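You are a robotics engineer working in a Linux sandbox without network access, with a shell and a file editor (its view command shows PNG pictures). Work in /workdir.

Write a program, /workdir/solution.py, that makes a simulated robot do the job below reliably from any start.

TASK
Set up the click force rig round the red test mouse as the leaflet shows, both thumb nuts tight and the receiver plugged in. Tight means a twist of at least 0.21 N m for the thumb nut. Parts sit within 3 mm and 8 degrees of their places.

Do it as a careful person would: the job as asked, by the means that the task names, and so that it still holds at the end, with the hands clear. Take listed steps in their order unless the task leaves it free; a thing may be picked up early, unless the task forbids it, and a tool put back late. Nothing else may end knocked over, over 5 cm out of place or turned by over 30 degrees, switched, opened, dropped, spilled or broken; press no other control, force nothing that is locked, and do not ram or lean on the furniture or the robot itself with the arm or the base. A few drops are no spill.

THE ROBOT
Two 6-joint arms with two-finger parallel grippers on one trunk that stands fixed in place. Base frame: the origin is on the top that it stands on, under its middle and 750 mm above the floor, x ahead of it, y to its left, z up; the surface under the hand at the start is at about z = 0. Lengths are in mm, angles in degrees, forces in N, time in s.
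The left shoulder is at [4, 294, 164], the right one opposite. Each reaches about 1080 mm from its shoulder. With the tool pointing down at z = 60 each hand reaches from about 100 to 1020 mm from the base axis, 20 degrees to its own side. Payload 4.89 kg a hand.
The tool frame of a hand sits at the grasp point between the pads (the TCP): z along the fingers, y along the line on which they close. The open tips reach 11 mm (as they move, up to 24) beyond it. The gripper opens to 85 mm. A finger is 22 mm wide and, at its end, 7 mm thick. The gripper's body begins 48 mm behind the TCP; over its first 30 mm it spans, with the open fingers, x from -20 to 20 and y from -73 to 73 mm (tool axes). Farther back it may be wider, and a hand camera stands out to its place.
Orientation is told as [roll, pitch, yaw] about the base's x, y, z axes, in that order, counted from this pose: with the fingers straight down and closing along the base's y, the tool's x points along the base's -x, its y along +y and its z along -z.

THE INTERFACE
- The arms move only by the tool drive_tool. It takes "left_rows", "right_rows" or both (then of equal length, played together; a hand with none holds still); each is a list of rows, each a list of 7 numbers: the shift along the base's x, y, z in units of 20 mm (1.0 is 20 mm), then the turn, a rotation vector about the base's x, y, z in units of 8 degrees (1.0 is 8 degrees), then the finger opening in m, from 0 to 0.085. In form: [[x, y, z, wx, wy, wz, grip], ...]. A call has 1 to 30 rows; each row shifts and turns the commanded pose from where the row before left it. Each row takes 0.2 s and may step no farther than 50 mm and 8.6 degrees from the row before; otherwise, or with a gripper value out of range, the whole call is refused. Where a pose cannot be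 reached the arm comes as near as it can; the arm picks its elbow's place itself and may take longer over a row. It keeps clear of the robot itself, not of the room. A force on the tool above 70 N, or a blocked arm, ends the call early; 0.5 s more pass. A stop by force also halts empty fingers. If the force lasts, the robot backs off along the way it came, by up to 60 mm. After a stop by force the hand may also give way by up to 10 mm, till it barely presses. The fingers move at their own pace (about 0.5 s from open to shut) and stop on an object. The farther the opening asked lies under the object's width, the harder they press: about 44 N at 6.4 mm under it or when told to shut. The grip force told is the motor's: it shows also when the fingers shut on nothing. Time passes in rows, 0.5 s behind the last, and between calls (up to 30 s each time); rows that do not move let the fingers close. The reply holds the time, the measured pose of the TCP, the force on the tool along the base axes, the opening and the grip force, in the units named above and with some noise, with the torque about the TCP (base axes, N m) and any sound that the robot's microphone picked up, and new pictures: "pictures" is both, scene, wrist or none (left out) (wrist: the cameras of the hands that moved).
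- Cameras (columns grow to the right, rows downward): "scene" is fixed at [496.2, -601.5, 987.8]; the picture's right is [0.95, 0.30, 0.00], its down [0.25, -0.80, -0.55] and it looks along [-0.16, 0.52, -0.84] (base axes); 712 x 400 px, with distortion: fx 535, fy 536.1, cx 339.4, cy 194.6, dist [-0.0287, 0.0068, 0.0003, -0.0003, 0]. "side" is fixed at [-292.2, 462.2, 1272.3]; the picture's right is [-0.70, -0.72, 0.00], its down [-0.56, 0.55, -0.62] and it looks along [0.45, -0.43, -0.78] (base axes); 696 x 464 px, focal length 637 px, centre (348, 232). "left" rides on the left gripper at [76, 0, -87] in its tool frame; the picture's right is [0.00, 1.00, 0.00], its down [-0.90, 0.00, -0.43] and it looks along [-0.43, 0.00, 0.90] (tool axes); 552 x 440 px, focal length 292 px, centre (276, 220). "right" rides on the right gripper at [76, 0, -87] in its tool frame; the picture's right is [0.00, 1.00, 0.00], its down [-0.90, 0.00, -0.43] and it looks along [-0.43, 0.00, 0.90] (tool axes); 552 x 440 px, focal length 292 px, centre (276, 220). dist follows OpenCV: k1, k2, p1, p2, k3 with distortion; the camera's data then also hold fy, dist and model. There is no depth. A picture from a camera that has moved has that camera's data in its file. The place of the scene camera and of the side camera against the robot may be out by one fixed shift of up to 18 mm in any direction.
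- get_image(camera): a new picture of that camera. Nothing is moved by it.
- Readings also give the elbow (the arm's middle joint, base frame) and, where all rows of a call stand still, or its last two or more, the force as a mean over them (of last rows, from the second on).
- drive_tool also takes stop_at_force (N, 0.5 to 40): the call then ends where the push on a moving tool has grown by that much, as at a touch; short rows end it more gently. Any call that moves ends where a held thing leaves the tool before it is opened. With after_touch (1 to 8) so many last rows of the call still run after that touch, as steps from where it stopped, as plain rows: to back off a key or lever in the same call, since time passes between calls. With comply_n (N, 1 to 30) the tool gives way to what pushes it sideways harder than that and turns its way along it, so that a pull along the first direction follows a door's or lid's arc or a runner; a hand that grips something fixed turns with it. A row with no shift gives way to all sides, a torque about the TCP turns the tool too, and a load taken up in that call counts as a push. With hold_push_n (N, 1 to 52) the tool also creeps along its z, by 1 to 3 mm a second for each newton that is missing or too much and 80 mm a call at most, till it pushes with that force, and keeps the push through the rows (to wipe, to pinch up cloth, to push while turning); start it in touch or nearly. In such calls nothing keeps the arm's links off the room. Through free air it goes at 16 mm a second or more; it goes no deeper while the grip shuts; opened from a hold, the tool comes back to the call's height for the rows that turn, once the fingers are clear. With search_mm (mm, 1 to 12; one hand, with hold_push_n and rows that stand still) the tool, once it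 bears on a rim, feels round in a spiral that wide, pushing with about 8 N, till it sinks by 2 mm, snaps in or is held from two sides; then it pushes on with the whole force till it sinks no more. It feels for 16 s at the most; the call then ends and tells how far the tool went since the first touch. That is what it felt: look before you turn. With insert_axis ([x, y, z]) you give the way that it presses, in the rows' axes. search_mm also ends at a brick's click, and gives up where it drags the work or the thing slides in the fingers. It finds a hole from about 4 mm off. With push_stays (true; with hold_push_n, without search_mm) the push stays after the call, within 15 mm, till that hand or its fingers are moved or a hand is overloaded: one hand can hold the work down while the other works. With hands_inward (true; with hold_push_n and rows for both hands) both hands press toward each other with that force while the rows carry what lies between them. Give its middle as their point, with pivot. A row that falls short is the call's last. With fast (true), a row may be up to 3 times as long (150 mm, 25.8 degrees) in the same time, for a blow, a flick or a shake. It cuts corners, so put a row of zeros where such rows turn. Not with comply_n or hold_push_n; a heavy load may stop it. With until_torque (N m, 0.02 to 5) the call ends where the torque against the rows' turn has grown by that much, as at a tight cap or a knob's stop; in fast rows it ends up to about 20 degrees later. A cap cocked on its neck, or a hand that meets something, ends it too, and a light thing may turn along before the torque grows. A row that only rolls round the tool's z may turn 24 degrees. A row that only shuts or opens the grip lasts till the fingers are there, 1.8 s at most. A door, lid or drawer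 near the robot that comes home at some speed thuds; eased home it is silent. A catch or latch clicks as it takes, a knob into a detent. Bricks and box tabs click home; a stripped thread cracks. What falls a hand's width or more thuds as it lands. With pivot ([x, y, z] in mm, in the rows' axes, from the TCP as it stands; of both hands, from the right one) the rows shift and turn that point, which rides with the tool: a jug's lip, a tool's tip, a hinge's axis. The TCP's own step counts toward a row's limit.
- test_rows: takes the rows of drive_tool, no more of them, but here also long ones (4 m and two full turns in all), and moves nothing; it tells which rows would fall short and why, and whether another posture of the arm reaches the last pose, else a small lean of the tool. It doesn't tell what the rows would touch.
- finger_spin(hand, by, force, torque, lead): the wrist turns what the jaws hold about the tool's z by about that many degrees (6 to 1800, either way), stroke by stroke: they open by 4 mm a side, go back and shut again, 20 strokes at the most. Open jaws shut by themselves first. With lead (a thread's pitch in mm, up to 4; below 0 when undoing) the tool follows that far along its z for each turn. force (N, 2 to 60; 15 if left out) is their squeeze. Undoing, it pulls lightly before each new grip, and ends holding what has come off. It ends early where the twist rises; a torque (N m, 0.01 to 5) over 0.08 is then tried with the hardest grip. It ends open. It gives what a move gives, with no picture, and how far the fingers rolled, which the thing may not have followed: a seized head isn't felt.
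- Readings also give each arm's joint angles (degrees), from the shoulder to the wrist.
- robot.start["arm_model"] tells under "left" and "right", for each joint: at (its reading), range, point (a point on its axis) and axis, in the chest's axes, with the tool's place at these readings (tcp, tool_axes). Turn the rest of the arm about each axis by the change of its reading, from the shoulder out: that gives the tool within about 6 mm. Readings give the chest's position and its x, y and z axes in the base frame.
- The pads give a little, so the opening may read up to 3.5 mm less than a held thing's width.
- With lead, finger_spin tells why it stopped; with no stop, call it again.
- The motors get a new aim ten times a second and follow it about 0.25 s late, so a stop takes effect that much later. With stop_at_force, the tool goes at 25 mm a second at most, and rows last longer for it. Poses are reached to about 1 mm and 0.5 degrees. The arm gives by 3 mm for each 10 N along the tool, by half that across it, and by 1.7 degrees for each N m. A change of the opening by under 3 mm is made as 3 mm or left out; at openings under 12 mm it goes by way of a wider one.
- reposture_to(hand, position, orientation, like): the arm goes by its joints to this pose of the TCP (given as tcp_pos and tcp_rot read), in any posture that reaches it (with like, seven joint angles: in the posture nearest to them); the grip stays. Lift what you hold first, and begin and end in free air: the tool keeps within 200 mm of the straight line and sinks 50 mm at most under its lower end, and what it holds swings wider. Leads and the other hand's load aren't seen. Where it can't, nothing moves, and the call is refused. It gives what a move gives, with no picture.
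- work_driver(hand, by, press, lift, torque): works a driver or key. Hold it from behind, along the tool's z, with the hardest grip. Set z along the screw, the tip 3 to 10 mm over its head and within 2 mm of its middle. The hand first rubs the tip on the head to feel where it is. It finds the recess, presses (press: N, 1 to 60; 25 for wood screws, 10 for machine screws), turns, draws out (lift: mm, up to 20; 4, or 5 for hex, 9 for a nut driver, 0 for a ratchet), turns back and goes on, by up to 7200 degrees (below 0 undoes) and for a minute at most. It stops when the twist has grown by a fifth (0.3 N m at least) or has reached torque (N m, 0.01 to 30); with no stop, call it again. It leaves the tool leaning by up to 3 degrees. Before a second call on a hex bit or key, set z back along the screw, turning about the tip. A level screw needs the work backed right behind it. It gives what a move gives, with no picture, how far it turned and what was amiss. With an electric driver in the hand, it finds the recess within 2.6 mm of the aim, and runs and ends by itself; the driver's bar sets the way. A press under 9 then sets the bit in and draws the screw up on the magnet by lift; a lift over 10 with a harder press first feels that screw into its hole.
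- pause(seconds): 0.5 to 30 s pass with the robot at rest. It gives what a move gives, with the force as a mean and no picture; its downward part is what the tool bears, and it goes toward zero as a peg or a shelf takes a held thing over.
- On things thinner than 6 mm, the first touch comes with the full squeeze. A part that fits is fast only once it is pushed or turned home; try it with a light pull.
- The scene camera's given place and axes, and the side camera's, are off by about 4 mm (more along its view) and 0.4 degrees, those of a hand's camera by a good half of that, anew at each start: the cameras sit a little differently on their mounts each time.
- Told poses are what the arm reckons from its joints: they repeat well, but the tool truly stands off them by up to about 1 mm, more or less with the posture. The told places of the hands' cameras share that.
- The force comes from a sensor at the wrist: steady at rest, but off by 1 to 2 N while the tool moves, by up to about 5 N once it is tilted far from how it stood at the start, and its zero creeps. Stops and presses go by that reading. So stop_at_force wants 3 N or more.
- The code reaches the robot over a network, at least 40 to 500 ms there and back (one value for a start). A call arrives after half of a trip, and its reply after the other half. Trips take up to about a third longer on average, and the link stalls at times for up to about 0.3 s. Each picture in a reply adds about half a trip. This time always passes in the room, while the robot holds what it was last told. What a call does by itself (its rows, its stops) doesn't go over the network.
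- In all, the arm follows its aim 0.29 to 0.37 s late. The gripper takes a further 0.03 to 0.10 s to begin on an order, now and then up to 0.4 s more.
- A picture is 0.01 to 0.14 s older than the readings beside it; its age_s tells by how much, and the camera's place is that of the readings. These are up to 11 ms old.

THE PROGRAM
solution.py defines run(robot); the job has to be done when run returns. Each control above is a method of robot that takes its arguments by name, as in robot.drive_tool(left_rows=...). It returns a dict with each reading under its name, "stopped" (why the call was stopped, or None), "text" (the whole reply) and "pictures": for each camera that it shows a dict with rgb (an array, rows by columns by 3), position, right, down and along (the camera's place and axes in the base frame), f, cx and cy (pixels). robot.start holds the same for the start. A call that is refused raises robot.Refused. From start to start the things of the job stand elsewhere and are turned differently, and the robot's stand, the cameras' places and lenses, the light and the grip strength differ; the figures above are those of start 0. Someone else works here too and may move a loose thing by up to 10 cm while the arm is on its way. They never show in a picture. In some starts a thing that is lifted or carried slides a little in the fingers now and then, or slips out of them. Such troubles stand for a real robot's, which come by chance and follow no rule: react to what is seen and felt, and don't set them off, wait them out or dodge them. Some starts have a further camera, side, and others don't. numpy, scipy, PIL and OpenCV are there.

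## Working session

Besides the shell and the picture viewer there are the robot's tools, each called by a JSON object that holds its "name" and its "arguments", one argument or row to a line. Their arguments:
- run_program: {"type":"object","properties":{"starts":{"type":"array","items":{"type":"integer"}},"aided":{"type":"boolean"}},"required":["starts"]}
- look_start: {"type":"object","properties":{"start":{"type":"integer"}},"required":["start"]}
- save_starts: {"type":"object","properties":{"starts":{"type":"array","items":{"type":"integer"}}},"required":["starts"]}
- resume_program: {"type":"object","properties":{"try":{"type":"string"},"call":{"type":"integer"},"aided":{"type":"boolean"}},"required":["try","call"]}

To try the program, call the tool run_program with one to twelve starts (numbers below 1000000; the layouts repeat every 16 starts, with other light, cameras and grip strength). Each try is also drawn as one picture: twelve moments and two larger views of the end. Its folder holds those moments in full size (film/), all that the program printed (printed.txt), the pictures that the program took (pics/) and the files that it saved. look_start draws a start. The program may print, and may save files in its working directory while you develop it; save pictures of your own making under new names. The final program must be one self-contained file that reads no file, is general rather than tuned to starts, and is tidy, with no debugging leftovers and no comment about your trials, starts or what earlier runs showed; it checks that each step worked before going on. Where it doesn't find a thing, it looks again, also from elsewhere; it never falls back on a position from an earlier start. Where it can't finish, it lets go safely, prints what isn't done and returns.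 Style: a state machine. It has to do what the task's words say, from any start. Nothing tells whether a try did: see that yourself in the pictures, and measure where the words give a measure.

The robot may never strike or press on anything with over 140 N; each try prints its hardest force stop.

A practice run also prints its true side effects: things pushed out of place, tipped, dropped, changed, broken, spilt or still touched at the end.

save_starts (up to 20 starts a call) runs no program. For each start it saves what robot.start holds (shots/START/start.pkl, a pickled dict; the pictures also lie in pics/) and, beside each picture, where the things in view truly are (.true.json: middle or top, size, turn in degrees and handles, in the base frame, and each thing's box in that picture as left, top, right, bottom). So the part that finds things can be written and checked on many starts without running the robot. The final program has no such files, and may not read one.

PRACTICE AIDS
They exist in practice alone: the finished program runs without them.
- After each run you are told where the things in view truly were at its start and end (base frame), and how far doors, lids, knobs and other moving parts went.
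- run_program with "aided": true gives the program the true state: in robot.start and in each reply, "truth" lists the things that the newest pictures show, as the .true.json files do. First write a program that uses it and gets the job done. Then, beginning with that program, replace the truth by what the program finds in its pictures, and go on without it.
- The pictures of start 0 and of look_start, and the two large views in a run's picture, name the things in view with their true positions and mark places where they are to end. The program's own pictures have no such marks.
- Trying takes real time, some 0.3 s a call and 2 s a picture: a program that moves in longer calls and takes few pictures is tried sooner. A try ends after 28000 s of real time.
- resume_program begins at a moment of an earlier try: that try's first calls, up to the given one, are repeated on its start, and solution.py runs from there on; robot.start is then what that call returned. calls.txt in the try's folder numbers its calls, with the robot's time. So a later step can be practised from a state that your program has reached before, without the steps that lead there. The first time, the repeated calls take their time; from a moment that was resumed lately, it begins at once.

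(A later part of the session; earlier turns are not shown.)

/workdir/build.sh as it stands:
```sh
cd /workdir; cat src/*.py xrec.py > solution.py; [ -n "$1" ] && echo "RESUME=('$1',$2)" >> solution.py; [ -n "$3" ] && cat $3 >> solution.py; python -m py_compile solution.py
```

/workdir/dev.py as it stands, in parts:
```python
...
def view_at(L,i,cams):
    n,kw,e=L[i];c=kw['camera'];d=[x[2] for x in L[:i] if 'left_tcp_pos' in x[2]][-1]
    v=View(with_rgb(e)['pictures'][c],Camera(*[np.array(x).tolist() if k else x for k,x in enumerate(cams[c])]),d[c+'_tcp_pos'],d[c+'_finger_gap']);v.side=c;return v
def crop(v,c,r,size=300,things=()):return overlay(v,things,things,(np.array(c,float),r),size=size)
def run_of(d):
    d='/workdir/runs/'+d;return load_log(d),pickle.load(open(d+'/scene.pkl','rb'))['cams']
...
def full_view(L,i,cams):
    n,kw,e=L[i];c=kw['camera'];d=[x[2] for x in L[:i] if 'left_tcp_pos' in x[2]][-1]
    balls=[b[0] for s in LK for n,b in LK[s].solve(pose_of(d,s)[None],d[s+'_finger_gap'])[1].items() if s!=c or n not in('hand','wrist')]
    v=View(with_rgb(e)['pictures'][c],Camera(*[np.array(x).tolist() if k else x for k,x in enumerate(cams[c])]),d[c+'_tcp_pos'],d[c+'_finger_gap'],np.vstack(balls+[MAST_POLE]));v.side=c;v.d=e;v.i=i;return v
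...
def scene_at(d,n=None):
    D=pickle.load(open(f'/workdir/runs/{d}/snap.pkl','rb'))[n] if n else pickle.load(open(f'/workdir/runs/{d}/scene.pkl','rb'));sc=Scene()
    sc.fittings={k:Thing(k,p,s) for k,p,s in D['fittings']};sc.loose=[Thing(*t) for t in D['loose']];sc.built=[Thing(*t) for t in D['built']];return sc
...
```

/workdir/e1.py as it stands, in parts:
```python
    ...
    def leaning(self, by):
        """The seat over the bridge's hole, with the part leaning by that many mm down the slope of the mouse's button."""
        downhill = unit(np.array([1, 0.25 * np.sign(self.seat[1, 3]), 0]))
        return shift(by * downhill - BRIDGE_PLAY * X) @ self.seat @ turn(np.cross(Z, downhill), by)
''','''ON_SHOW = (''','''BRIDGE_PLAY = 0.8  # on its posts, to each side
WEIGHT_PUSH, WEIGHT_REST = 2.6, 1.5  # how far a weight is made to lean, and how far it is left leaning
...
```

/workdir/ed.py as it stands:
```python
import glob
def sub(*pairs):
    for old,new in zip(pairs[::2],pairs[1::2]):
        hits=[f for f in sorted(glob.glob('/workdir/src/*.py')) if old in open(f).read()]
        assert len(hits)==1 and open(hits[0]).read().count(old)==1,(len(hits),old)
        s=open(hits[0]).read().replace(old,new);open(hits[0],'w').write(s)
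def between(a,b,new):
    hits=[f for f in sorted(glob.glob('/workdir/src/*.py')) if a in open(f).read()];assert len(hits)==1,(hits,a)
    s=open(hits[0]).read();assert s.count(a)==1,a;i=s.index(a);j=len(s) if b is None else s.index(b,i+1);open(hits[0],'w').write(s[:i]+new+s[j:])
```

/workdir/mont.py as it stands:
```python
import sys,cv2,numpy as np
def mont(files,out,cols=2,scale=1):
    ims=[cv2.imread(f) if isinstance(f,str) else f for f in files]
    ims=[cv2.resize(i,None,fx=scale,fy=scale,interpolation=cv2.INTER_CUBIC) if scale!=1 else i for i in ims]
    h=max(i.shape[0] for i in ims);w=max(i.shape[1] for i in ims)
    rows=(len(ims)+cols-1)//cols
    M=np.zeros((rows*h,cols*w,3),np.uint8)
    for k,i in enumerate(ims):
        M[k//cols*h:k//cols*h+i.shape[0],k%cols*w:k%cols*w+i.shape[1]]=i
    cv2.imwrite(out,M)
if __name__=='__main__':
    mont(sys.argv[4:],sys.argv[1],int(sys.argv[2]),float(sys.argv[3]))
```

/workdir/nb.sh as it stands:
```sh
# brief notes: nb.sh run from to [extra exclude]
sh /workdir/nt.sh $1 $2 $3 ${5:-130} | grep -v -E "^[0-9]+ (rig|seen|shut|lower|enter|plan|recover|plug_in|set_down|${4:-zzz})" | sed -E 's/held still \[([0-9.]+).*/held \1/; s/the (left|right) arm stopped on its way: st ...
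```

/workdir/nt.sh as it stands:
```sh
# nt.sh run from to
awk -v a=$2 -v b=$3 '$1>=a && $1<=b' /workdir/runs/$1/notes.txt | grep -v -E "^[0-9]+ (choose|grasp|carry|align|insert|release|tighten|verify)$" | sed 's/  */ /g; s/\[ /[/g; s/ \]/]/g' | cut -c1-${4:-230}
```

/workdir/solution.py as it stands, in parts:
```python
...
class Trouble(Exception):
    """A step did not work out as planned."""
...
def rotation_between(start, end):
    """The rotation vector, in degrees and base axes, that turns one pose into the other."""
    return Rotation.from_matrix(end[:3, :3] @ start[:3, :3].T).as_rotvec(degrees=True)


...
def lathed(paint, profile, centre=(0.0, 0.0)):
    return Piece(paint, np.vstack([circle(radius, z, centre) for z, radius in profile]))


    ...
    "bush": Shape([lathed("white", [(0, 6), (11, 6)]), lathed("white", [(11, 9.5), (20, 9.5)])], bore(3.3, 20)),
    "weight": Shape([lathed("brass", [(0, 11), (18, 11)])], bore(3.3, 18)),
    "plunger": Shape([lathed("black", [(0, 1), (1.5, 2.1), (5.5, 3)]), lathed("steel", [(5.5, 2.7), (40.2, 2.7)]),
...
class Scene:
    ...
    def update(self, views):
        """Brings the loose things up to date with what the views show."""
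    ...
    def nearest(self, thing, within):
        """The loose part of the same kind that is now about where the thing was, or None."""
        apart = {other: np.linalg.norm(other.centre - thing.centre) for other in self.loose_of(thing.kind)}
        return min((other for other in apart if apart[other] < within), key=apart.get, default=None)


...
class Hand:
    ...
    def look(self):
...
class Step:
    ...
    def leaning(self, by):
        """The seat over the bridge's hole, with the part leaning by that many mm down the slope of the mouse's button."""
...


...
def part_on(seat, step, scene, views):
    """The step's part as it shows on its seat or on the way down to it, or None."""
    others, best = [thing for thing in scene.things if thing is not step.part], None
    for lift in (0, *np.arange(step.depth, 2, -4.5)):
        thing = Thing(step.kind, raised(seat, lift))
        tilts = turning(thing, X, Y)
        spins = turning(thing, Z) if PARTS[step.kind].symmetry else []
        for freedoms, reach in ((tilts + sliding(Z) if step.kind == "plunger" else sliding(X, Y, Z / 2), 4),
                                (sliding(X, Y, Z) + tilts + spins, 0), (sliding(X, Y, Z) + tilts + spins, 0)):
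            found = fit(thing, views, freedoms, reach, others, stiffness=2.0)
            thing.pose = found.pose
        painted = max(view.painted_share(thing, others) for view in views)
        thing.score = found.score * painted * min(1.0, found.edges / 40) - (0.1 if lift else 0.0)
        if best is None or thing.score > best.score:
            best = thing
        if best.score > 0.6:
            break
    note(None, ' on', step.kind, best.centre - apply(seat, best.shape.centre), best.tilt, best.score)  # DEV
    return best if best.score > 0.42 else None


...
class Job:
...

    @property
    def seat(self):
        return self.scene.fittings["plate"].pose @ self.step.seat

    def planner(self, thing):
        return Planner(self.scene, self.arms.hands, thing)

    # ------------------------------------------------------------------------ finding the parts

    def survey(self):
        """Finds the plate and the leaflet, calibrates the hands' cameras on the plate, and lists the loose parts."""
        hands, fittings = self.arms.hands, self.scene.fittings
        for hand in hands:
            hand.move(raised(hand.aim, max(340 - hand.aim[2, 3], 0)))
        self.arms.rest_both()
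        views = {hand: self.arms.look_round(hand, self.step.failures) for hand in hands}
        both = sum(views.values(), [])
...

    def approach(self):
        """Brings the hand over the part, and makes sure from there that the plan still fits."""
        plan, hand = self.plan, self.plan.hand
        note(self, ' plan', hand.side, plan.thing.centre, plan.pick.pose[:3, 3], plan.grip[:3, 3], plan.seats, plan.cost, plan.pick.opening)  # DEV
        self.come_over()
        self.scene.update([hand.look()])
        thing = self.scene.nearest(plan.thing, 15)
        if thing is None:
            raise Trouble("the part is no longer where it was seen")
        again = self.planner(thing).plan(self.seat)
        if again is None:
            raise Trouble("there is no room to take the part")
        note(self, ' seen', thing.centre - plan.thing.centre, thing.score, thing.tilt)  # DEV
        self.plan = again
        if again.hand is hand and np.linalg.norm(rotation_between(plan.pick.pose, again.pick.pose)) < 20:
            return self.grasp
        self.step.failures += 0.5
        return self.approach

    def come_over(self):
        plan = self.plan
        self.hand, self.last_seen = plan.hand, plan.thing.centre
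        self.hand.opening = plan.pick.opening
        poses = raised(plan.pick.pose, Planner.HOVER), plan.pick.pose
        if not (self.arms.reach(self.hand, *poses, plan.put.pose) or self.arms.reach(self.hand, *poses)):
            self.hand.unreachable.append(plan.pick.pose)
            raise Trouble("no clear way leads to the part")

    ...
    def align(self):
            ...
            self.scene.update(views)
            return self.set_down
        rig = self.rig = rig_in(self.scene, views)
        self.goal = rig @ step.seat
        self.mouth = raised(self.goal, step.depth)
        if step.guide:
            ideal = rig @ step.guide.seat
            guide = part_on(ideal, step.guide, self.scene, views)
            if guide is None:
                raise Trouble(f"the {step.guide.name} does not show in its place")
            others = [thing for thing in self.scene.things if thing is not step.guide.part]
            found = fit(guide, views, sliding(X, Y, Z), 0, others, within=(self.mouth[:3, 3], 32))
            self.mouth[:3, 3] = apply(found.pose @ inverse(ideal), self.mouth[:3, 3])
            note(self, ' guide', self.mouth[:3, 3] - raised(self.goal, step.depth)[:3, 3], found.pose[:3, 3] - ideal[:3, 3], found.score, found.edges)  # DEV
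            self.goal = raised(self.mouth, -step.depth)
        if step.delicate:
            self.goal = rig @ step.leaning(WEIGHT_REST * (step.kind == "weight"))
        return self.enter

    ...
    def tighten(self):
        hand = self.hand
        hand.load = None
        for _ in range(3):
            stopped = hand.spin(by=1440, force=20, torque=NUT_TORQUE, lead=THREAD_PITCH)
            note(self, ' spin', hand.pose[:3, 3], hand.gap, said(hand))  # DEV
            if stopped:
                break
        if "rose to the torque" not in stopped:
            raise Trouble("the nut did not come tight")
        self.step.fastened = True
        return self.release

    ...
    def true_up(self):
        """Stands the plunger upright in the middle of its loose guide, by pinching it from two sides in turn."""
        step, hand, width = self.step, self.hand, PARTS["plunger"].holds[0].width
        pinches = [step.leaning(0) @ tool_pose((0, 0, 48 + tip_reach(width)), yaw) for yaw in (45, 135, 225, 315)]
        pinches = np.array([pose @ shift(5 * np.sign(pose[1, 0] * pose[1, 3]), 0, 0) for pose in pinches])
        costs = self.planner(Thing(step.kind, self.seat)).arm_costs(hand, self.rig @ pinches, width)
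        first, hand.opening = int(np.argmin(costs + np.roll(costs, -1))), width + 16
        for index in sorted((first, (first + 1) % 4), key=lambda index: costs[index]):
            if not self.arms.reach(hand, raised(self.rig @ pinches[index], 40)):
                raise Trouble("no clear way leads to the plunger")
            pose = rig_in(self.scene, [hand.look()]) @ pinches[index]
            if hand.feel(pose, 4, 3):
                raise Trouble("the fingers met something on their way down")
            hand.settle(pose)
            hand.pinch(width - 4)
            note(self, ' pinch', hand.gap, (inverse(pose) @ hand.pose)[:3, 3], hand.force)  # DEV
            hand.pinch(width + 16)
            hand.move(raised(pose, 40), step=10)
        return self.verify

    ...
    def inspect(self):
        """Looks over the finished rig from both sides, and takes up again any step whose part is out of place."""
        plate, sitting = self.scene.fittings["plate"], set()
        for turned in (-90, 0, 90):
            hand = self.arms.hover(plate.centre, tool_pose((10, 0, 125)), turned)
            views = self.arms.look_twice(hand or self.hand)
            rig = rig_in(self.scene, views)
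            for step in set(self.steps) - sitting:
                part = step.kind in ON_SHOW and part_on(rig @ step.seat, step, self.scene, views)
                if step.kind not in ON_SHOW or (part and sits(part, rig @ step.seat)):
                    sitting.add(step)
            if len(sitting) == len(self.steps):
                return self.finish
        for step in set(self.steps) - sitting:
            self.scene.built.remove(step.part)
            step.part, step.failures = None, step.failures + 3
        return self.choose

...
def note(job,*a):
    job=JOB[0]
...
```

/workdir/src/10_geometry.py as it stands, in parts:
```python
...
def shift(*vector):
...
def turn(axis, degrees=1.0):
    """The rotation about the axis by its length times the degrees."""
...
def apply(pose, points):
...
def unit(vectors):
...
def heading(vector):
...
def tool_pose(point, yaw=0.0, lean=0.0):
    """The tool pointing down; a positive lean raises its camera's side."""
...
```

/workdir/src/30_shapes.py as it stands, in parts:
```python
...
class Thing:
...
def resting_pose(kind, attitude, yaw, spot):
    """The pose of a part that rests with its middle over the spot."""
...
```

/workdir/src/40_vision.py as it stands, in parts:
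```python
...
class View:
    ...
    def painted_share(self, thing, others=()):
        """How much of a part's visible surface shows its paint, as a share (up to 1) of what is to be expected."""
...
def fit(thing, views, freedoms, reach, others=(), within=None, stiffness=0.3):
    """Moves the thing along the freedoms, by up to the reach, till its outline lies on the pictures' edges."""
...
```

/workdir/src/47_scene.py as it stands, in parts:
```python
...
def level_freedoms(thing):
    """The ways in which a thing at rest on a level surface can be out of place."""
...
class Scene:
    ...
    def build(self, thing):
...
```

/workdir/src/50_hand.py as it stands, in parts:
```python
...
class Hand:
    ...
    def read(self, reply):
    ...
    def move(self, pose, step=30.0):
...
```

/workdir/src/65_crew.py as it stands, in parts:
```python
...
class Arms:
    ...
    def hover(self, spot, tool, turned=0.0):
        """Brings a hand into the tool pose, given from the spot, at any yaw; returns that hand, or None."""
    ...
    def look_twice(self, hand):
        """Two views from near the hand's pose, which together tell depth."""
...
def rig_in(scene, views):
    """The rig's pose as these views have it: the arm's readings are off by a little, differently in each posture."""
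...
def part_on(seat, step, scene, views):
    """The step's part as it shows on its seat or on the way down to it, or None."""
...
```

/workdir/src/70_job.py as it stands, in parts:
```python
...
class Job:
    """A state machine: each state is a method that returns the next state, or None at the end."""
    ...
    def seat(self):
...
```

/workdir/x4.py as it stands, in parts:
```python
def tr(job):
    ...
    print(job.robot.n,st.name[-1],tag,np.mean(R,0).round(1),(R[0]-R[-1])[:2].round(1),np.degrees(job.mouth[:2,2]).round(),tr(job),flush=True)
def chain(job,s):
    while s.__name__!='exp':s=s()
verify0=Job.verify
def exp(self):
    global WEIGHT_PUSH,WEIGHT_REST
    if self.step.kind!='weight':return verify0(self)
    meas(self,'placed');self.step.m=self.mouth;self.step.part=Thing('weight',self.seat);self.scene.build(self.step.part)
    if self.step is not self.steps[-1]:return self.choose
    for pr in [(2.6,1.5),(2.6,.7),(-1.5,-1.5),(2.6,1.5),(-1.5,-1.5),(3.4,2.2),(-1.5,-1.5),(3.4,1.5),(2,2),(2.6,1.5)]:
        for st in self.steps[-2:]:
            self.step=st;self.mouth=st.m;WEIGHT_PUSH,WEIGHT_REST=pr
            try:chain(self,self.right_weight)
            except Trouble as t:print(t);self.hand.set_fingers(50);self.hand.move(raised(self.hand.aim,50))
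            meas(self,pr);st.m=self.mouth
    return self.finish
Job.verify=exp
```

{"name": "resume_program", "arguments": {
  "try": "013_start4",
  "call": 268,
  "aided": true
}}

```text
start 4: the program ran to its end; ended at 1554 s after 497 calls; force stops 0; side effects: none; picture: runs/015_start4/film.png
truly, at the start (base frame, mm): locating pin middle [152.0, -21.0, 14.0], turned 67.0 degrees; locating pin middle [480.0, 53.0, 14.0], turned -12.0 degrees; locating pin middle [381.0, 160.0, 14.0], turned 86.0 degrees; locating pin middle [472.0, -114.0, 14.0], turned -132.0 degrees; red test mouse middle [564.0, 242.0, 16.0], turned 88.0 degrees; guide bridge middle [472.0, -268.0, 6.0], turned 91.0 degrees; spacer middle [147.0, 275.0, 20.0], turned 139.0 degrees; guide bush middle [169.0, 66.0, 10.0], turned -162.0 degrees; plunger middle [437.0, 122.0, 8.0], turned -80.0 degrees; ring weight middle [575.0, -381.0, 9.0], turned -80.0 degrees; spacer middle [402.0, 200.0, 20.0], turned 118.0 degrees; guide bush middle [207.0, -85.0, 10.0], turned 180.0 degrees; plunger middle [337.0, 326.0, 8.0], turned 100.0 degrees; ring weight middle [357.0, -402.0, 9.0], turned 141.0 degrees; red receiver middle [340.0, -246.0, 26.0], turned -65.0 degrees; thumb nut middle [202.0, -139.0, 8.0], turned 77.0 degrees
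truly, at the end (base frame, mm): locating pin middle [312.0, -52.0, 19.0], turned 68.0 degrees; locating pin middle [402.0, -53.0, 19.0], turned -25.0 degrees; locating pin middle [402.0, -106.0, 19.0], turned 81.0 degrees; locating pin middle [312.0, -108.0, 19.0], turned -162.0 degrees; red test mouse middle [355.0, -81.0, 30.0], turned -92.0 degrees; guide bridge middle [384.0, -80.0, 60.0], turned 90.0 degrees; spacer middle [385.0, -157.0, 34.0], turned 139.0 degrees; guide bush middle [384.0, -65.0, 66.0], turned -158.0 degrees; plunger middle [382.0, -94.0, 71.0], turned 160.0 degrees; ring weight middle [377.0, -94.0, 89.0], turned 66.0 degrees; spacer middle [385.0, -2.0, 34.0], turned 109.0 degrees; guide bush middle [383.0, -94.0, 67.0], turned 110.0 degrees; plunger middle [384.0, -66.0, 71.0], turned 29.0 degrees; ring weight middle [383.0, -70.0, 89.0], turned -152.0 degrees; red receiver middle [322.0, -158.0, 37.0], turned -90.0 degrees; thumb nut middle [385.0, -2.0, 73.0], turned 57.0 degrees
250 1 placed [ 1.9  0.3 -1. ] [-0.   0.1] [ 2. -0.] b:26 15 65/0 p:26 16 74/2 w:27 15 92/2
284 2 placed [ 1.7 -1.8  0.7] [0.5 0.5] [ 1. -2.] b:26 -15 65/2 p:26 -15 75/3 w:27 -16 93/3 W:27 14 92/2
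308 1 (2.6, 1.5) [ 2.  -3.4 -1.3] [0. 0.] [ 1. -4.] b:26 14 66/4 p:26 13 74/5 w:27 12 92/5 W:27 -16 93/1
331 2 (2.6, 1.5) [ 2.8  0.1 -0.3] [-0.1 -0.1] [3. 0.] b:26 -14 65/3 p:27 -14 75/3 w:28 -14 93/3 W:26 9 89/12
351 1 (2.6, 0.7) [ 0.1 -4.2 -4.1] [-0.1  0.1] [ -0. -10.] b:25 14 66/9 p:25 14 71/11 w:25 11 89/11 W:29 -12 93/6
372 2 (2.6, 0.7) [ 2.7  2.3 -0.2] [0.1 0. ] [4. 4.] b:26 -14 66/4 p:27 -13 74/6 w:28 -12 93/6 W:25 11 89/10
392 1 (-1.5, -1.5) [-2.8 -3.4 -3.8] [0.5 1.6] [-3. -2.] b:25 15 66/7 p:24 14 71/9 w:23 12 89/9 W:29 -10 92/10
413 2 (-1.5, -1.5) [-3.   4.  -0.8] [-0.2 -0.4] [-2.  7.] b:24 -14 66/5 p:23 -12 74/8 w:22 -10 93/8 W:21 13 89/9
434 1 (2.6, 1.5) [ 1.9 -0.4 -3.8] [0.  0.1] [ 3. -4.] b:25 15 66/5 p:26 15 71/6 w:27 14 89/6 W:30 -9 92/14
454 2 (2.6, 1.5) [ 4.2  3.3 -1.4] [-0.2 -0.2] [5. 6.] b:26 -14 66/8 p:27 -13 74/9 w:29 -11 92/9 W:28 12 89/10
475 1 (-1.5, -1.5) [-2.1 -4.4 -4.4] [0. 0.] [ 0. -8.] b:24 15 66/7 p:24 14 71/9 w:23 11 89/9 W:30 -11 92/9
  return _methods._mean(a, axis=axis, dtype=dtype,
  ret = ret.dtype.type(ret / rcount)
Traceback (most recent call last):
  File "solution.py", line 2060, in run
    job.run()
    ~~~~~~~^^
  File "solution.py", line 1603, in run
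    following = state()
  File "solution.py", line 2094, in exp
    meas(self,pr);st.m=self.mouth
    ~~~~^^^^^^^^^
  File "solution.py", line 2080, in meas
    print(job.robot.n,st.name[-1],tag,np.mean(R,0).round(1),(R[0]-R[-1])[:2].round(1),np.degrees(job.mouth[:2,2]).round(),tr(job),flush=True)
                                                             ~^^^
IndexError: list index out of range
497 calls real 751 cpu 22
```

```bash
cd /workdir; export OMP_NUM_THREADS=1; sh nb.sh 015_start4 0 375 "on (bridge|weight)|spin|grip|held|exp|balance" | cut -c1-900; python top.py 015_start4 100 375 | sed 's/mous/M/;s/bush/b/g;s/plun/p/g;s/weig/w/g' | awk 'NR%2==0' | cut -c1-170
```

```text
0 bridge approach | 17 in False [-0.36 -0.59 -5.56] [-0.5 0. -1.4] | 19 down False [-0.26 -0.59 0.34] [-0.8 0.8 -0.9] | 19 set_back | 20 back [-1.06 0.11 0.64] [2.3 1. -0.6]  | 
26 thumb nut 1 approach | 41 in True [-0.14 -0.13 -5.53] [-0.9 0.7 1.4] | 41 down False [-0.14 -0.13 -1.13] [-0.9 0.7 1.4] | 50 on nut [-0.19 0.04 -0.16] 1.4 0.87 | 
50 thumb nut 2 approach | 68 in False [-0.17 -0.17 -5.69] [-1.3 1.6 0.1] | 68 down False [-0.17 -0.17 -1.29] [-1.3 1.6 0.1] | 77 on nut [-0.4 -0.45 -0.92] 2.41 0.86 | 
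77 bush 1 approach | 89 guide [-1.44 -0.26 -0.58] [-1.04 -0.22 -0.62] 0.84 129 | 93 in False [-0.44 0.04 -5.38] [-0.3 1. -0.3] | 94 down False [-0.24 0.14 -0.28] [-0.4 0.2 0.1] | 100 on bush [-1.99 0.22 -0.62] 1.26 0.93 | 
100 bush 2 approach | 112 guide [-1.14 0.29 -0.1] [-1.16 0.29 -0.09] 0.83 127 | 115 in False [-0.58 -0.27 -6.07] [-0.6 0.7 -0.2] | 116 down False [-0.78 -0.27 -0.57] [-0.7 0.5 0.6] | 122 on bush [-1.79 0.5 0.26] 1.07 0.92 | 
122 plunger 1 approach | 135 on bush [-1.48 0.41 -0.08] 0.81 0.88 | 135 guide [-1.63 0.39 -0.08] [-1.34 0.43 -0.08] 0.88 121 | 139 in False [0.35 0.01 -6.2] [2. -0.4 0.8] | 141 down False [0.23 0.4 -0.38] [1.9 0.5 0.8] | 143 true_up | 150 pinch 6.0 [-0.18 0.55 -0.19] [-0.35 0.25 0.06] | 158 pinch 6.0 [0.4 0. -0.55] [-0.89 0.75 -0.34] | 164 on plunger [0.12 0.72 -1.05] 2.25 0.78 | 
164 plunger 2 approach | 178 on bush [-1.77 -0.11 -0.] 0.61 0.95 | 178 guide [-1.77 -0.22 -0.] [-1.76 -0.01 -0.] 0.95 122 | 183 in True [-0.46 0.5 -0.41] [0.3 2.5 2.6] | 187 in True [0.44 1.8 -0.51] [-0.3 3.1 2.3] | 191 in False [-0.46 -1.7 -6.01] [0.2 2.7 1.1] | 193 down False [0.57 -1.22 0.79] [0.1 2.6 1.9] | 195 true_up | 201 pinch 6.0 [-0.21 0.39 -0.77] [-0.49 1. -0.02] | 209 pinch 6.0 [-0.18 0.18 -0.31] [-0.65 0.5 0.] | 215 on plunger [-0.3 -0.88 0.55] 3.57 0.75 | 
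215 weight 1 approach | 229 on plunger [0.06 1.1 -0.2] 1.52 0.81 | 229 guide [0.93 0.91 -0.14] [-0.86 1.32 -0.12] 0.81 100 | 233 in False [0.27 -0.85 -6.84] [-0.9 0.7 -0.6] | 235 down False [0.24 -1.09 -0.78] [-0.7 1. -0.4] | 237 lean [2.29 1.29 1.43] [-0.7 0.4 -0.9] | 238 lean [1.33 -0.11 1.42] [-0.8 0.6 -1.1] | 
250 weight 2 approach | 264 on plunger [-0.92 -1.23 0.6] 3.18 0.74 | 264 guide [-2.11 -2.76 0.64] [0.3 0.21 0.74] 0.75 104 | 267 in False [0.21 0. -6.56] [0.1 -0.8 -0.5] | 269 down False [0.95 -0.63 -0.02] [0.1 -1.1 0.1] | 270 lean [2.54 -0.63 0.59] [0. -0.8 -0.1] | 272 lean [0.89 -0.76 0.98] [0.6 -0.9 0.4] | 292 pinch left 21.6 [-0.45 -0.33 -0.02] [-0.75 0.24 0.1] | 294 lean [1.93 0.83 0.6] [-1.1 0.4 -0.7] | 296 lean [1.1 -0.03 0.69] [-0.4 1. 0.3] | 314 pinch left 21.2 [-0.54 -0.17 -0.13] [-0.81 0. -0.44] | 316 lean [2.58 -1.12 0.68] [-1. 0.2 -0.3] | 319 lean [0.38 -0.67 0.75] [-0.1 0. -0.5] | 337 pinch left 22.1 [-0.57 0.22 -0.47] [-0.68 0.6 0.33] | 338 lean [1.62 0.74 0.63] [-1.1 -1. -0.5] | 339 lean [-0.55 0.72 0.49] [-0.4 -1. 0.1] | 357 pinch left 21.2 [0.12 0.25 0.19] [-0.68 0.07 0.08] | 359 lean [2.14 -0.59 0.91] [-0.4 -0.2 0.8] | 360 lean [-0.47 0.26 1.18] [-0.2 0.1 1.2] | 
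110 M -3 0 30 /-90 | b 24 15 65 /0 | b -4 -14 94 /0
120 M -3 0 30 /-90 | b 24 15 65 /0 | b 24 -14 65 /0
135 M -3 0 30 /-90 | b 24 15 65 /0 | b 24 -14 65 /0 | p 45 33 127 /1
154 M -3 0 30 /-90 | b 25 15 65 /0 | b 24 -14 65 /0 | p 26 15 74 /2
176 M -3 0 30 /-91 | b 25 15 65 /0 | p 52 -26 128 /3 | b 24 -14 65 /0 | p 26 16 74 /1
197 M -3 0 30 /-91 | b 25 15 65 /0 | p 26 -15 75 /3 | b 25 -14 65 /0 | p 26 16 74 /1
213 M -3 0 30 /-91 | b 25 15 65 /0 | p 25 -15 75 /3 | b 25 -15 65 /0 | p 26 16 74 /1
229 M -3 0 30 /-91 | b 25 15 65 /0 | p 25 -15 75 /3 | b 25 -15 65 /0 | p 26 16 74 /1 | w 49 29 136 /0
262 M -3 0 30 /-91 | b 26 15 65 /0 | p 25 -15 75 /3 | w 53 -16 136 /0 | b 25 -15 65 /0 | p 26 16 74 /2 | w 27 15 92 /2
277 M -3 0 30 /-91 | b 26 15 65 /0 | p 26 -15 75 /3 | w 27 -16 93 /3 | b 26 -15 65 /2 | p 26 15 74 /2 | w 27 14 92 /2
324 M -3 0 30 /-91 | b 25 14 66 /9 | p 27 -14 75 /3 | w 28 -14 93 /3 | b 26 -14 65 /3 | p 25 13 71 /12 | w 26 9 89 /12
365 M -4 -1 30 /-91 | b 25 15 66 /8 | p 27 -13 74 /6 | w 28 -12 93 /6 | b 26 -14 66 /4 | p 25 14 71 /10 | w 25 11 89 /10
```

```bash
cd /workdir; wc -l runs/015_start4/calls.txt; sed -n '1,2p;266,271p;481,486p;516,520p;550,553p;574,577p;597,600p' runs/015_start4/calls.txt | cut -c1-110; cat > t2.py <<'E'
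exec(open('dev.py').read())
L,C=run_of('015_start4');sc=scene_at('015_start4');P=sc.fittings['plate'].pose
ims=[]
for i in (87,98,162,213,242,248,277,282):
    while L[i][0]!='get_image':i+=1
    ims.append(crop(view_at(L,i,C),apply(P,(25,0,62)),42,350))
mont(ims,'o.png',4)
E
python t2.py
```

```text
765 runs/015_start4/calls.txt
1 1.0 s drive_tool
2 2.3 s drive_tool
266 455.3 s get_image
267 456.7 s drive_tool
268 456.9 s get_image
269 458.8 s drive_tool
270 459.0 s get_image
271 460.8 s drive_tool
481 1107.4 s get_image
482 1108.8 s drive_tool
483 1108.9 s get_image
484 1112.1 s drive_tool
485 1112.3 s get_image
486 1113.8 s drive_tool
516 1159.7 s get_image
517 1161.0 s drive_tool
518 1161.2 s get_image
519 1167.0 s drive_tool
520 1170.5 s drive_tool
550 1219.9 s get_image
551 1221.2 s drive_tool
552 1221.4 s get_image
553 1226.6 s drive_tool
574 1259.8 s get_image
575 1261.2 s drive_tool
576 1261.4 s get_image
577 1265.7 s drive_tool
597 1293.8 s get_image
598 1295.2 s drive_tool
599 1295.3 s get_image
600 1299.7 s drive_tool
```

View /workdir/o.png

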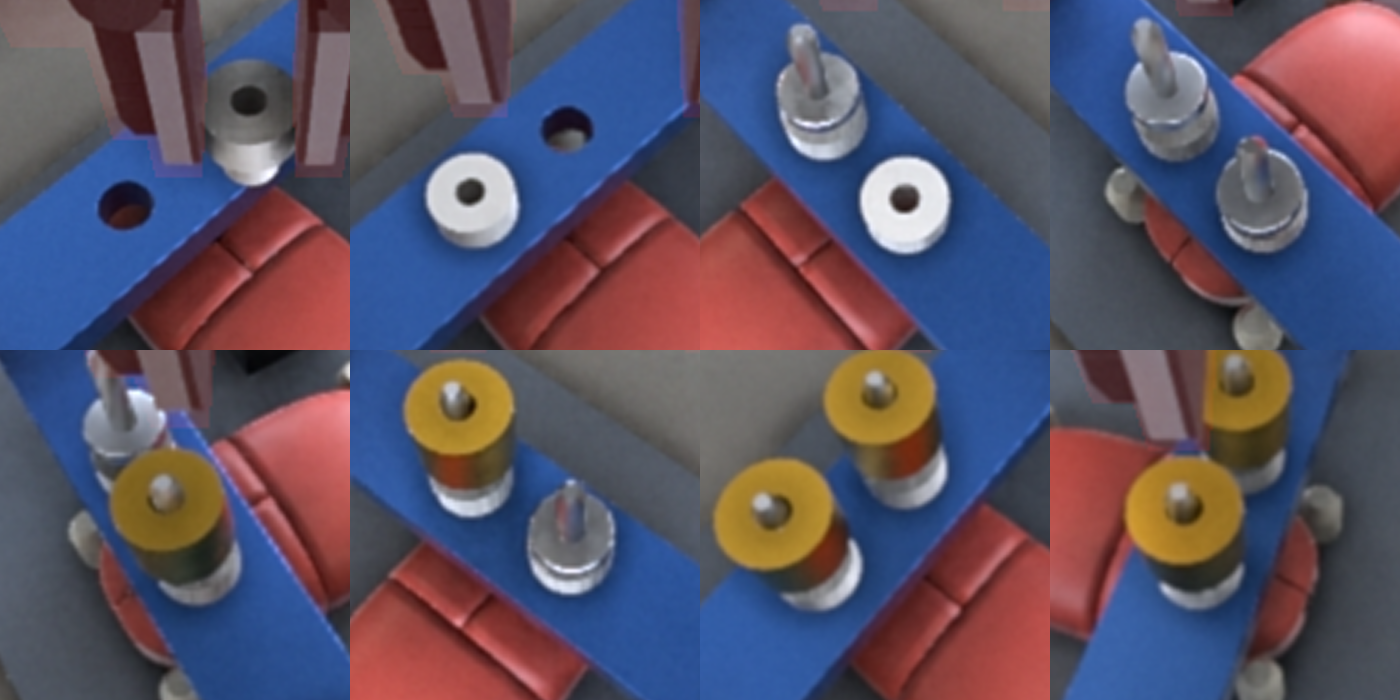

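```bash
cd /workdir; export OMP_NUM_THREADS=1; python - <<'E'
from ed import *
sub('downhill = unit(np.array([1, 0.25 * np.sign(self.seat[1, 3]), 0]))','downhill = unit(np.array([1, OUTWARD * np.sign(self.seat[1, 3]), 0]))','BRIDGE_PLAY = 0.8','OUTWARD = 0.9\nBRIDGE_PLAY = 0.8')
s=open('x4.py').read();s=s[:s.index('def chain')];open('xm.py','w').write(s)
open('x5.py','w').write(s+'''
verify0=Job.verify
def watch(job,n):
    st=job.step;spot=apply(job.seat,(0,0,9));h=job.hand
    h=job.arms.hover(spot,tool_pose((0,0,70)),0)
    for k in range(n):
        views=job.arms.look_twice(h);h.move(h.aim@shift(0,-28,0));rig=rig_in(job.scene,views);out=[]
        for s in job.steps[-2:]:
            p=(s.part or s is st) and part_on(rig@s.seat,s,job.scene,views)
            if p:out+=[(p.centre-apply(rig@s.seat,(0,0,9))).round(1)]
        print(job.robot.n,round(h.reply['clock']),*out,tr(job),flush=True);job.robot.pause(seconds=25)
def exp(self):
    if self.step.kind!='weight':return verify0(self)
    watch(self,7);self.step.part=Thing('weight',self.seat);self.scene.build(self.step.part)
    return self.choose if self.step is not self.steps[-1] else self.finish
Job.verify=exp
''')
E
sh build.sh 015_start4 215 x5.py
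```

```text
(no output)
```

{"name": "resume_program", "arguments": {
  "try": "015_start4",
  "call": 483,
  "aided": true
}}

```text
start 4: the program ran to its end; ended at 1521 s after 177 calls; force stops 0; side effects: none; picture: runs/016_start4/film.png
truly, at the start (base frame, mm): locating pin middle [152.0, -21.0, 14.0], turned 67.0 degrees; locating pin middle [480.0, 53.0, 14.0], turned -12.0 degrees; locating pin middle [381.0, 160.0, 14.0], turned 86.0 degrees; locating pin middle [472.0, -114.0, 14.0], turned -132.0 degrees; red test mouse middle [564.0, 242.0, 16.0], turned 88.0 degrees; guide bridge middle [472.0, -268.0, 6.0], turned 91.0 degrees; spacer middle [147.0, 275.0, 20.0], turned 139.0 degrees; guide bush middle [169.0, 66.0, 10.0], turned -162.0 degrees; plunger middle [437.0, 122.0, 8.0], turned -80.0 degrees; ring weight middle [575.0, -381.0, 9.0], turned -80.0 degrees; spacer middle [402.0, 200.0, 20.0], turned 118.0 degrees; guide bush middle [207.0, -85.0, 10.0], turned 180.0 degrees; plunger middle [337.0, 326.0, 8.0], turned 100.0 degrees; ring weight middle [357.0, -402.0, 9.0], turned 141.0 degrees; red receiver middle [340.0, -246.0, 26.0], turned -65.0 degrees; thumb nut middle [202.0, -139.0, 8.0], turned 77.0 degrees
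truly, at the end (base frame, mm): locating pin middle [312.0, -52.0, 19.0], turned 67.0 degrees; locating pin middle [401.0, -106.0, 19.0], turned 86.0 degrees; locating pin middle [312.0, -107.0, 19.0], turned -162.0 degrees; red test mouse middle [357.0, -80.0, 30.0], turned -90.0 degrees; guide bridge middle [384.0, -80.0, 60.0], turned 90.0 degrees; spacer middle [385.0, -157.0, 34.0], turned 139.0 degrees; guide bush middle [384.0, -65.0, 65.0], turned -160.0 degrees; plunger middle [437.0, 122.0, 8.0], turned -80.0 degrees; ring weight middle [180.0, -81.0, 9.0], turned 58.0 degrees; spacer middle [385.0, -2.0, 34.0], turned 109.0 degrees; guide bush middle [384.0, -94.0, 65.0], turned 135.0 degrees; plunger middle [388.0, -109.0, 76.0], turned -3.0 degrees; ring weight middle [386.0, -64.0, 84.0], turned -139.0 degrees; red receiver middle [322.0, -158.0, 37.0], turned -90.0 degrees; thumb nut middle [385.0, -2.0, 73.0], turned 51.0 degrees; thumb nut middle [385.0, -158.0, 73.0], turned 74.0 degrees
30 1164 b:24 15 65/0 w:26 16 84/0
36 1194 b:24 15 65/0 w:26 16 84/0
42 1224 b:24 15 65/0 w:26 16 84/0
48 1254 b:24 15 65/0 w:26 16 84/0
54 1284 b:24 15 65/0 w:26 16 84/0
60 1314 b:24 15 65/0 w:26 16 84/0
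66 1344 b:24 15 65/0 w:26 16 84/0
weight 2: the plunger 2 does not show in its place
weight 2: the plunger 2 does not show in its place
weight 2: the plunger 2 does not show in its place
weight 2: the plunger 2 does not show in its place
weight 2: the plunger 2 does not show in its place
weight 2: the plunger 2 does not show in its place
weight 2: the plunger 2 does not show in its place
weight 2: the plunger 2 does not show in its place
weight 2: the plunger 2 does not show in its place
weight 2: the plunger 2 does not show in its place
weight 2: the plunger 2 does not show in its place
weight 2: the plunger 2 does not show in its place
weight 2: the plunger 2 does not show in its place
weight 2: the plunger 2 does not show in its place
Not done: weight 2
177 calls real 238 cpu 20
```

```bash
cd /workdir; export OMP_NUM_THREADS=1; sh nb.sh 016_start4 0 100 "rig|on weight" | cut -c1-700; sh nt.sh 013_start4 640 700 150 | head -40; cat > t2.py <<'E'
exec(open('dev.py').read())
L,C=run_of('016_start4');sc=scene_at('016_start4');P=sc.fittings['plate'].pose
ims=[]
for i in (11,13,78,80):
    while L[i][0]!='get_image':i+=1
    ims.append(crop(view_at(L,i,C),apply(P,(25,0,72)),52,330))
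L,C=run_of('013_start4')
for i in [i for i in range(652,680) if L[i][0]=='get_image'][:4]:ims.append(crop(view_at(L,i,C),(386,-315,10),30,330))
mont(ims,'o.png',4)
E
python t2.py
```

```text
0 weight 1 approach | 7 grip [-0.64 0. -0.1] 0.9 68 | 13 held 0.88 | 13 on plunger [-1.68 0.57 -6.3] 3.2 0.63 | 13 guide [-2.79 1.9 -6.68] [-0.5 -1.2 -6.57] 0.32 20 | 17 in False [-0.1 -0.16 -6.2] [-0.8 1.5 -0.7] | 19 down False [-0.03 -0.24 -0.07] [-0.7 0.6 -0.8] | 19 balance | 20 lean [1.31 1.91 0.74] [-0.8 0.7 -0.6] | 22 lean [0.51 0.88 1.23] [-0.5 0.8 -0.9] | 24 exp | 
67 weight 2 approach | 75 grip [0.47 -0. 0.22] 0.58 73 | 81 held 0.77 | 81 on plunger [-0.45 -0.33 -0.65] 2.97 0.3 | 81 TROUBLE the plunger 2 does not show in its place | 88 held 0.77 | 88 on plunger [-0.7 -1.2 -3.09] 3.14 0.36 | 88 TROUBLE the plunger 2 does not show in its place | 95 held 0.78 | 95 on plunger [-0.78 -0.32 -0.34] 1.17 0.32 | 95 TROUBLE the plunger 2 does not show in its place | 
642 rig [0.77 0.94 0.89] 0.66 0.3 456
642 on weight [1.88 0.34 -1.1] 1.93 0.69
642 search
654 weight 2 approach
654 plan left [387.94 -310.67 11.] [372.74 -313.99 27.75] [-10.51 0. 27.81] True 8.52 36.0
658 seen [-2.21 -4.28 0.] 0.74 90.0
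658 weight 2 approach
658 plan right [385.73 -314.95 11.] [389.41 -332.11 26.56] [7.78 0. 29.78] True 6.52 36.0
662 seen [1.4 4.29 0.] 0.53 90.0
662 weight 2 approach
662 plan left [387.13 -310.65 11.] [372. -314.29 27.75] [-10.51 0. 27.81] True 8.53 36.0
666 seen [-1.59 -4.65 -0.] 0.74 90.0
666 weight 2 approach
666 plan right [385.54 -315.3 11.] [389.18 -332.47 26.56] [7.78 0. 29.78] True 6.52 36.0
670 seen [1.65 4.58 0.] 0.53 90.0
670 weight 2 approach
670 plan left [387.19 -310.72 11.] [372.09 -314.5 27.75] [-10.51 0. 27.81] True 8.54 36.0
674 seen [-1.68 -4.63 0.] 0.74 90.0
674 weight 2 approach
674 plan right [385.51 -315.35 11.] [389.09 -332.54 26.56] [7.78 0. 29.78] True 6.52 36.0
678 seen [2.32 1.58 0.] 0.5 90.0
678 weight 2 approach
678 plan left [387.83 -313.77 11.] [372.76 -317.67 27.75] [-10.51 0. 27.81] True 8.55 36.0
682 seen [-2.56 -1.32 0.] 0.74 90.0
682 weight 2 approach
682 plan right [385.27 -315.09 11.] [388.9 -332.27 26.56] [7.78 0. 29.78] True 6.52 36.0
686 seen [2.09 4.18 0.] 0.54 90.0
686 weight 2 approach
686 plan left [387.36 -310.91 11.] [372.23 -314.55 27.75] [-10.51 0. 27.81] True 8.53 36.0
690 seen [-1.97 -4.26 0.] 0.73 90.0
690 weight 2 approach
690 plan right [385.38 -315.17 11.] [389.02 -332.35 26.56] [7.78 0. 29.78] True 6.52 36.0
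694 seen [1.88 4.23 0.] 0.53 90.0
694 weight 2 approach
694 plan left [387.26 -310.95 11.] [372.13 -314.57 27.75] [-10.51 0. 27.81] True 8.53 36.0
698 seen [-1.73 -4.28 -0.] 0.72 90.0
698 weight 2 approach
698 plan right [385.54 -315.22 11.] [389.12 -332.41 26.56] [7.78 0. 29.78] True 6.52 36.0
```

View /workdir/o.png

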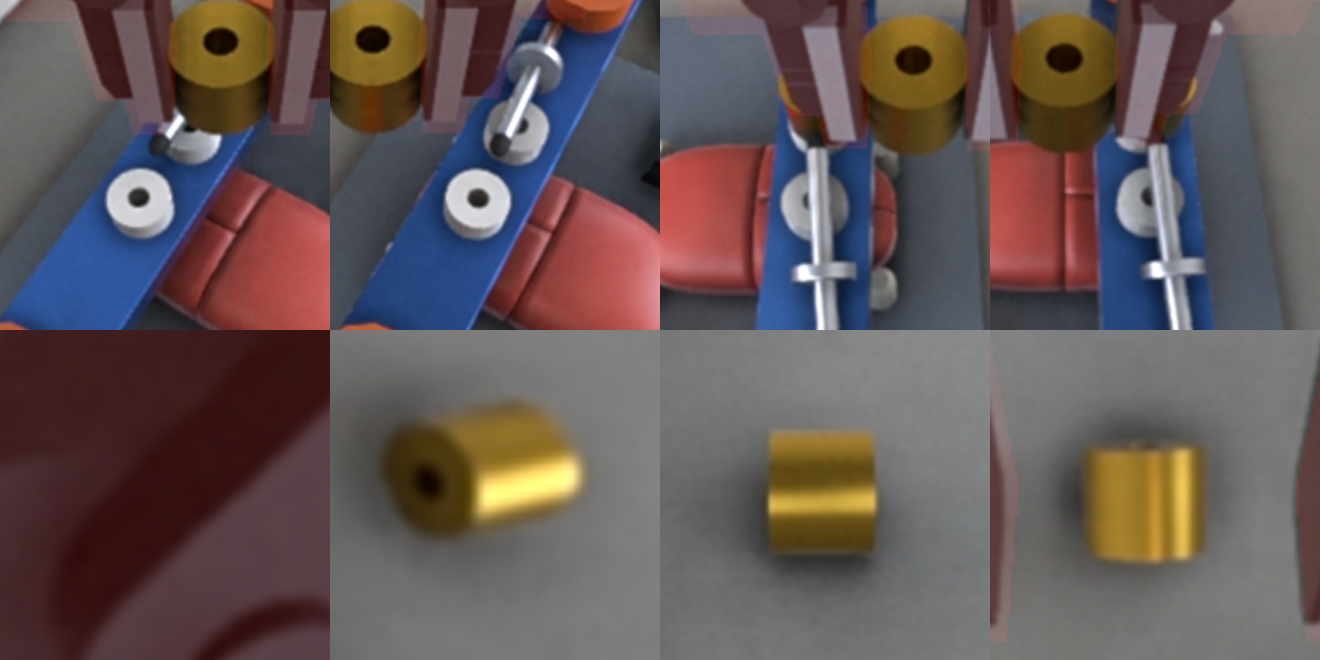

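```bash
cd /workdir; export OMP_NUM_THREADS=1; cat > t2.py <<'E'
exec(open('dev.py').read())
L,C=run_of('013_start4');sc=scene_at('013_start4',654);ims=[]
for i in (658,662):
    v=full_view(L,i,C);print(v.eye,[t for t in v.d['truth'] if 'weight' in t['name'] and t['centre'][2]<30])
    for yaw in (12,102):
        t=Thing('weight',resting_pose('weight',turn(Y,90),yaw,(386,-315,0)))
        for r in (4,8):
            f=fit(t,[v],level_freedoms(t),r);o=Thing('weight',f.pose);print(i,yaw,r,o.centre,round(heading(f.pose[:3,2])),round(f.score,2),round(f.share,2),v.painted_share(o))
        ims.append(crop(v,t.centre,25,300,[o]))
mont(ims,'o.png',4)
E
python t2.py
```

```text
[ 259.38 -341.05  116.2 ] [{'name': 'ring weight', 'centre': [386.0, -315.0, 10.0], 'size': [22.0, 22.0, 18.0], 'yaw': 12.0, 'tilt': 90, 'foot_top_z': [-4.0, 25.0]}]
658 12 4 [ 389.9  -315.35   11.  ] 13 0.2 1.0 1.0
658 12 8 [ 378.81 -314.51   11.  ] 8 0.25 1.0 1.0
658 102 4 [ 385.55 -314.88   11.  ] 102 0.73 1.0 1.0
658 102 8 [ 385.55 -314.87   11.  ] 102 0.73 1.0 1.0
[ 391.65 -339.37  195.37] [{'name': 'ring weight', 'centre': [386.0, -315.0, 10.0], 'size': [22.0, 22.0, 18.0], 'yaw': 12.0, 'tilt': 90, 'foot_top_z': [-4.0, 25.0]}]
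662 12 4 [ 387.84 -313.8    11.  ] 13 0.55 1.0 1.0
662 12 8 [ 387.12 -310.74   11.  ] 14 0.52 1.0 1.0
662 102 4 [ 386.37 -313.91   11.  ] 105 0.44 1.0 1.0
662 102 8 [ 386.36 -313.9    11.  ] 104 0.44 1.0 1.0
```

View /workdir/o.png

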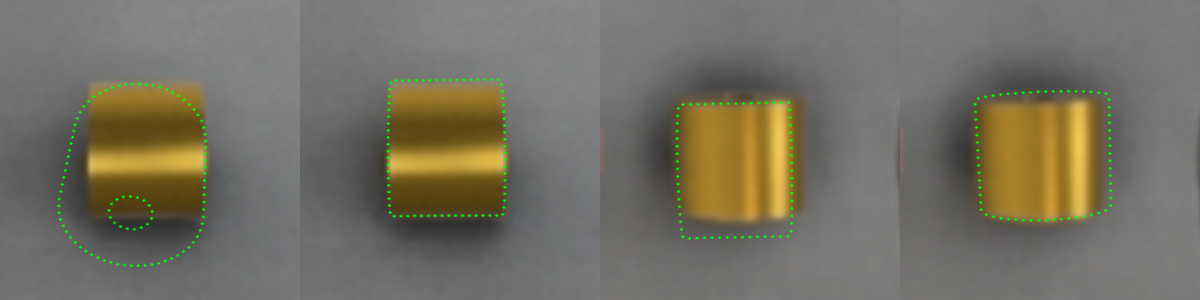

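```bash
cd /workdir; export OMP_NUM_THREADS=1; python - <<'E'
from ed import *
sub('lathed("brass", [(0, 11), (18, 11)])','lathed("brass", [(0, 10.8), (18, 10.8)])',
'''        for _ in range(3):
            stopped''','''        for _ in range(5):
            stopped''',
'''        if best is None or thing.score > best.score:
            best = thing
        if best.score > 0.6:''','''        if (thing.pose - seat)[2, 3] < (-6 if step.kind == "weight" else -4):
            thing.score = 0.0
        if best is None or thing.score > best.score:
            best = thing
        if best.score > 0.6:''',
'''            if guide is None:
                raise''','''            if guide is None:
                self.plan.tries += 1
                if self.plan.tries >= 2:
                    self.reopen(step.guide)
                raise''',
'''            self.scene.built.remove(step.part)
            step.part, step.failures = None, step.failures + 3
''','''            self.reopen(step)
''','''    # ------------------------------------------------------------------------ finding the parts
''','''    def reopen(self, step):
        self.scene.built.remove(step.part)
        step.part, step.failures = None, step.failures + 3

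    # ------------------------------------------------------------------------ finding the parts
''','''        pinches = [step.leaning(0) @''','''        pinches = [shift(-TIP * .75, -TIP * .66 * np.sign(step.seat[1, 3]), 0) @ step.leaning(0) @''','OUTWARD = 0.9','OUTWARD, TIP = 0.9, 0.0')
between('    def approach(self):','    def come_over(','''    def approach(self):
        """Brings the hand over the part, and makes sure from there that the plan still fits."""
        views = []
        for _ in range(3):
            plan = self.plan
            note(self, ' plan', plan.hand.side, plan.thing.centre, plan.pick.pose[:3, 3], plan.grip[:3, 3], plan.seats, plan.cost, plan.pick.opening)  # DEV
            self.come_over()
            views.append(self.hand.look())
            self.scene.update(views)
            thing = self.scene.nearest(plan.thing, 15)
            if thing is None:
                raise Trouble("the part is no longer where it was seen")
            again = self.planner(thing).plan(self.seat)
            if again is None:
                raise Trouble("there is no room to take the part")
            note(self, ' seen', thing.centre - plan.thing.centre, thing.score, thing.tilt)  # DEV
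            self.plan = again
            if again.hand is plan.hand and np.linalg.norm(rotation_between(plan.pick.pose, again.pick.pose)) < 20:
                return self.grasp
        self.come_over()
        return self.grasp

''')
s=open('x5.py').read().replace('watch(self,7)','watch(self,5)')
open('x5.py','w').write(s+'''
_run=run
def run(robot):
    global OUTWARD,TIP
    k=int(abs(robot.start['left_tcp_pos'][0])*10+.5);OUTWARD=(.8,1.5)[k%2];TIP=(0,.9)[k//2%2];print(OUTWARD,TIP);_run(robot)
''')
E
sed -i 's/print(job.robot.n,round(h.reply/note(0," watch",round(h.reply/; s/tr(job),flush=True);job.robot.pause/tr(job));job.robot.pause/' x5.py; sh build.sh "" "" x5.py; tail -22 solution.py | head -12;  python -c "
import pickle
for s in range(16):
    k=int(abs(pickle.load(open(f'shots/{s}/start.pkl','rb'))['left_tcp_pos'][0])*10+.5);print(s,k%4,end=' | ')"
```

```text
    print(job.robot.n,st.name[-1],tag,np.mean(R,0).round(1),(R[0]-R[-1])[:2].round(1),np.degrees(job.mouth[:2,2]).round(),tr(job),flush=True)

verify0=Job.verify
def watch(job,n):
    st=job.step;spot=apply(job.seat,(0,0,9));h=job.hand
    h=job.arms.hover(spot,tool_pose((0,0,70)),0)
    for k in range(n):
        views=job.arms.look_twice(h);h.move(h.aim@shift(0,-28,0));rig=rig_in(job.scene,views);out=[]
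        for s in job.steps[-2:]:
            p=(s.part or s is st) and part_on(rig@s.seat,s,job.scene,views)
            if p:out+=[(p.centre-apply(rig@s.seat,(0,0,9))).round(1)]
        note(0," watch",round(h.reply['clock']),*out,tr(job));job.robot.pause(seconds=25)
0 3 | 1 1 | 2 3 | 3 0 | 4 0 | 5 3 | 6 3 | 7 1 | 8 3 | 9 3 | 10 1 | 11 2 | 12 0 | 13 1 | 14 1 | 15 3 | 
```

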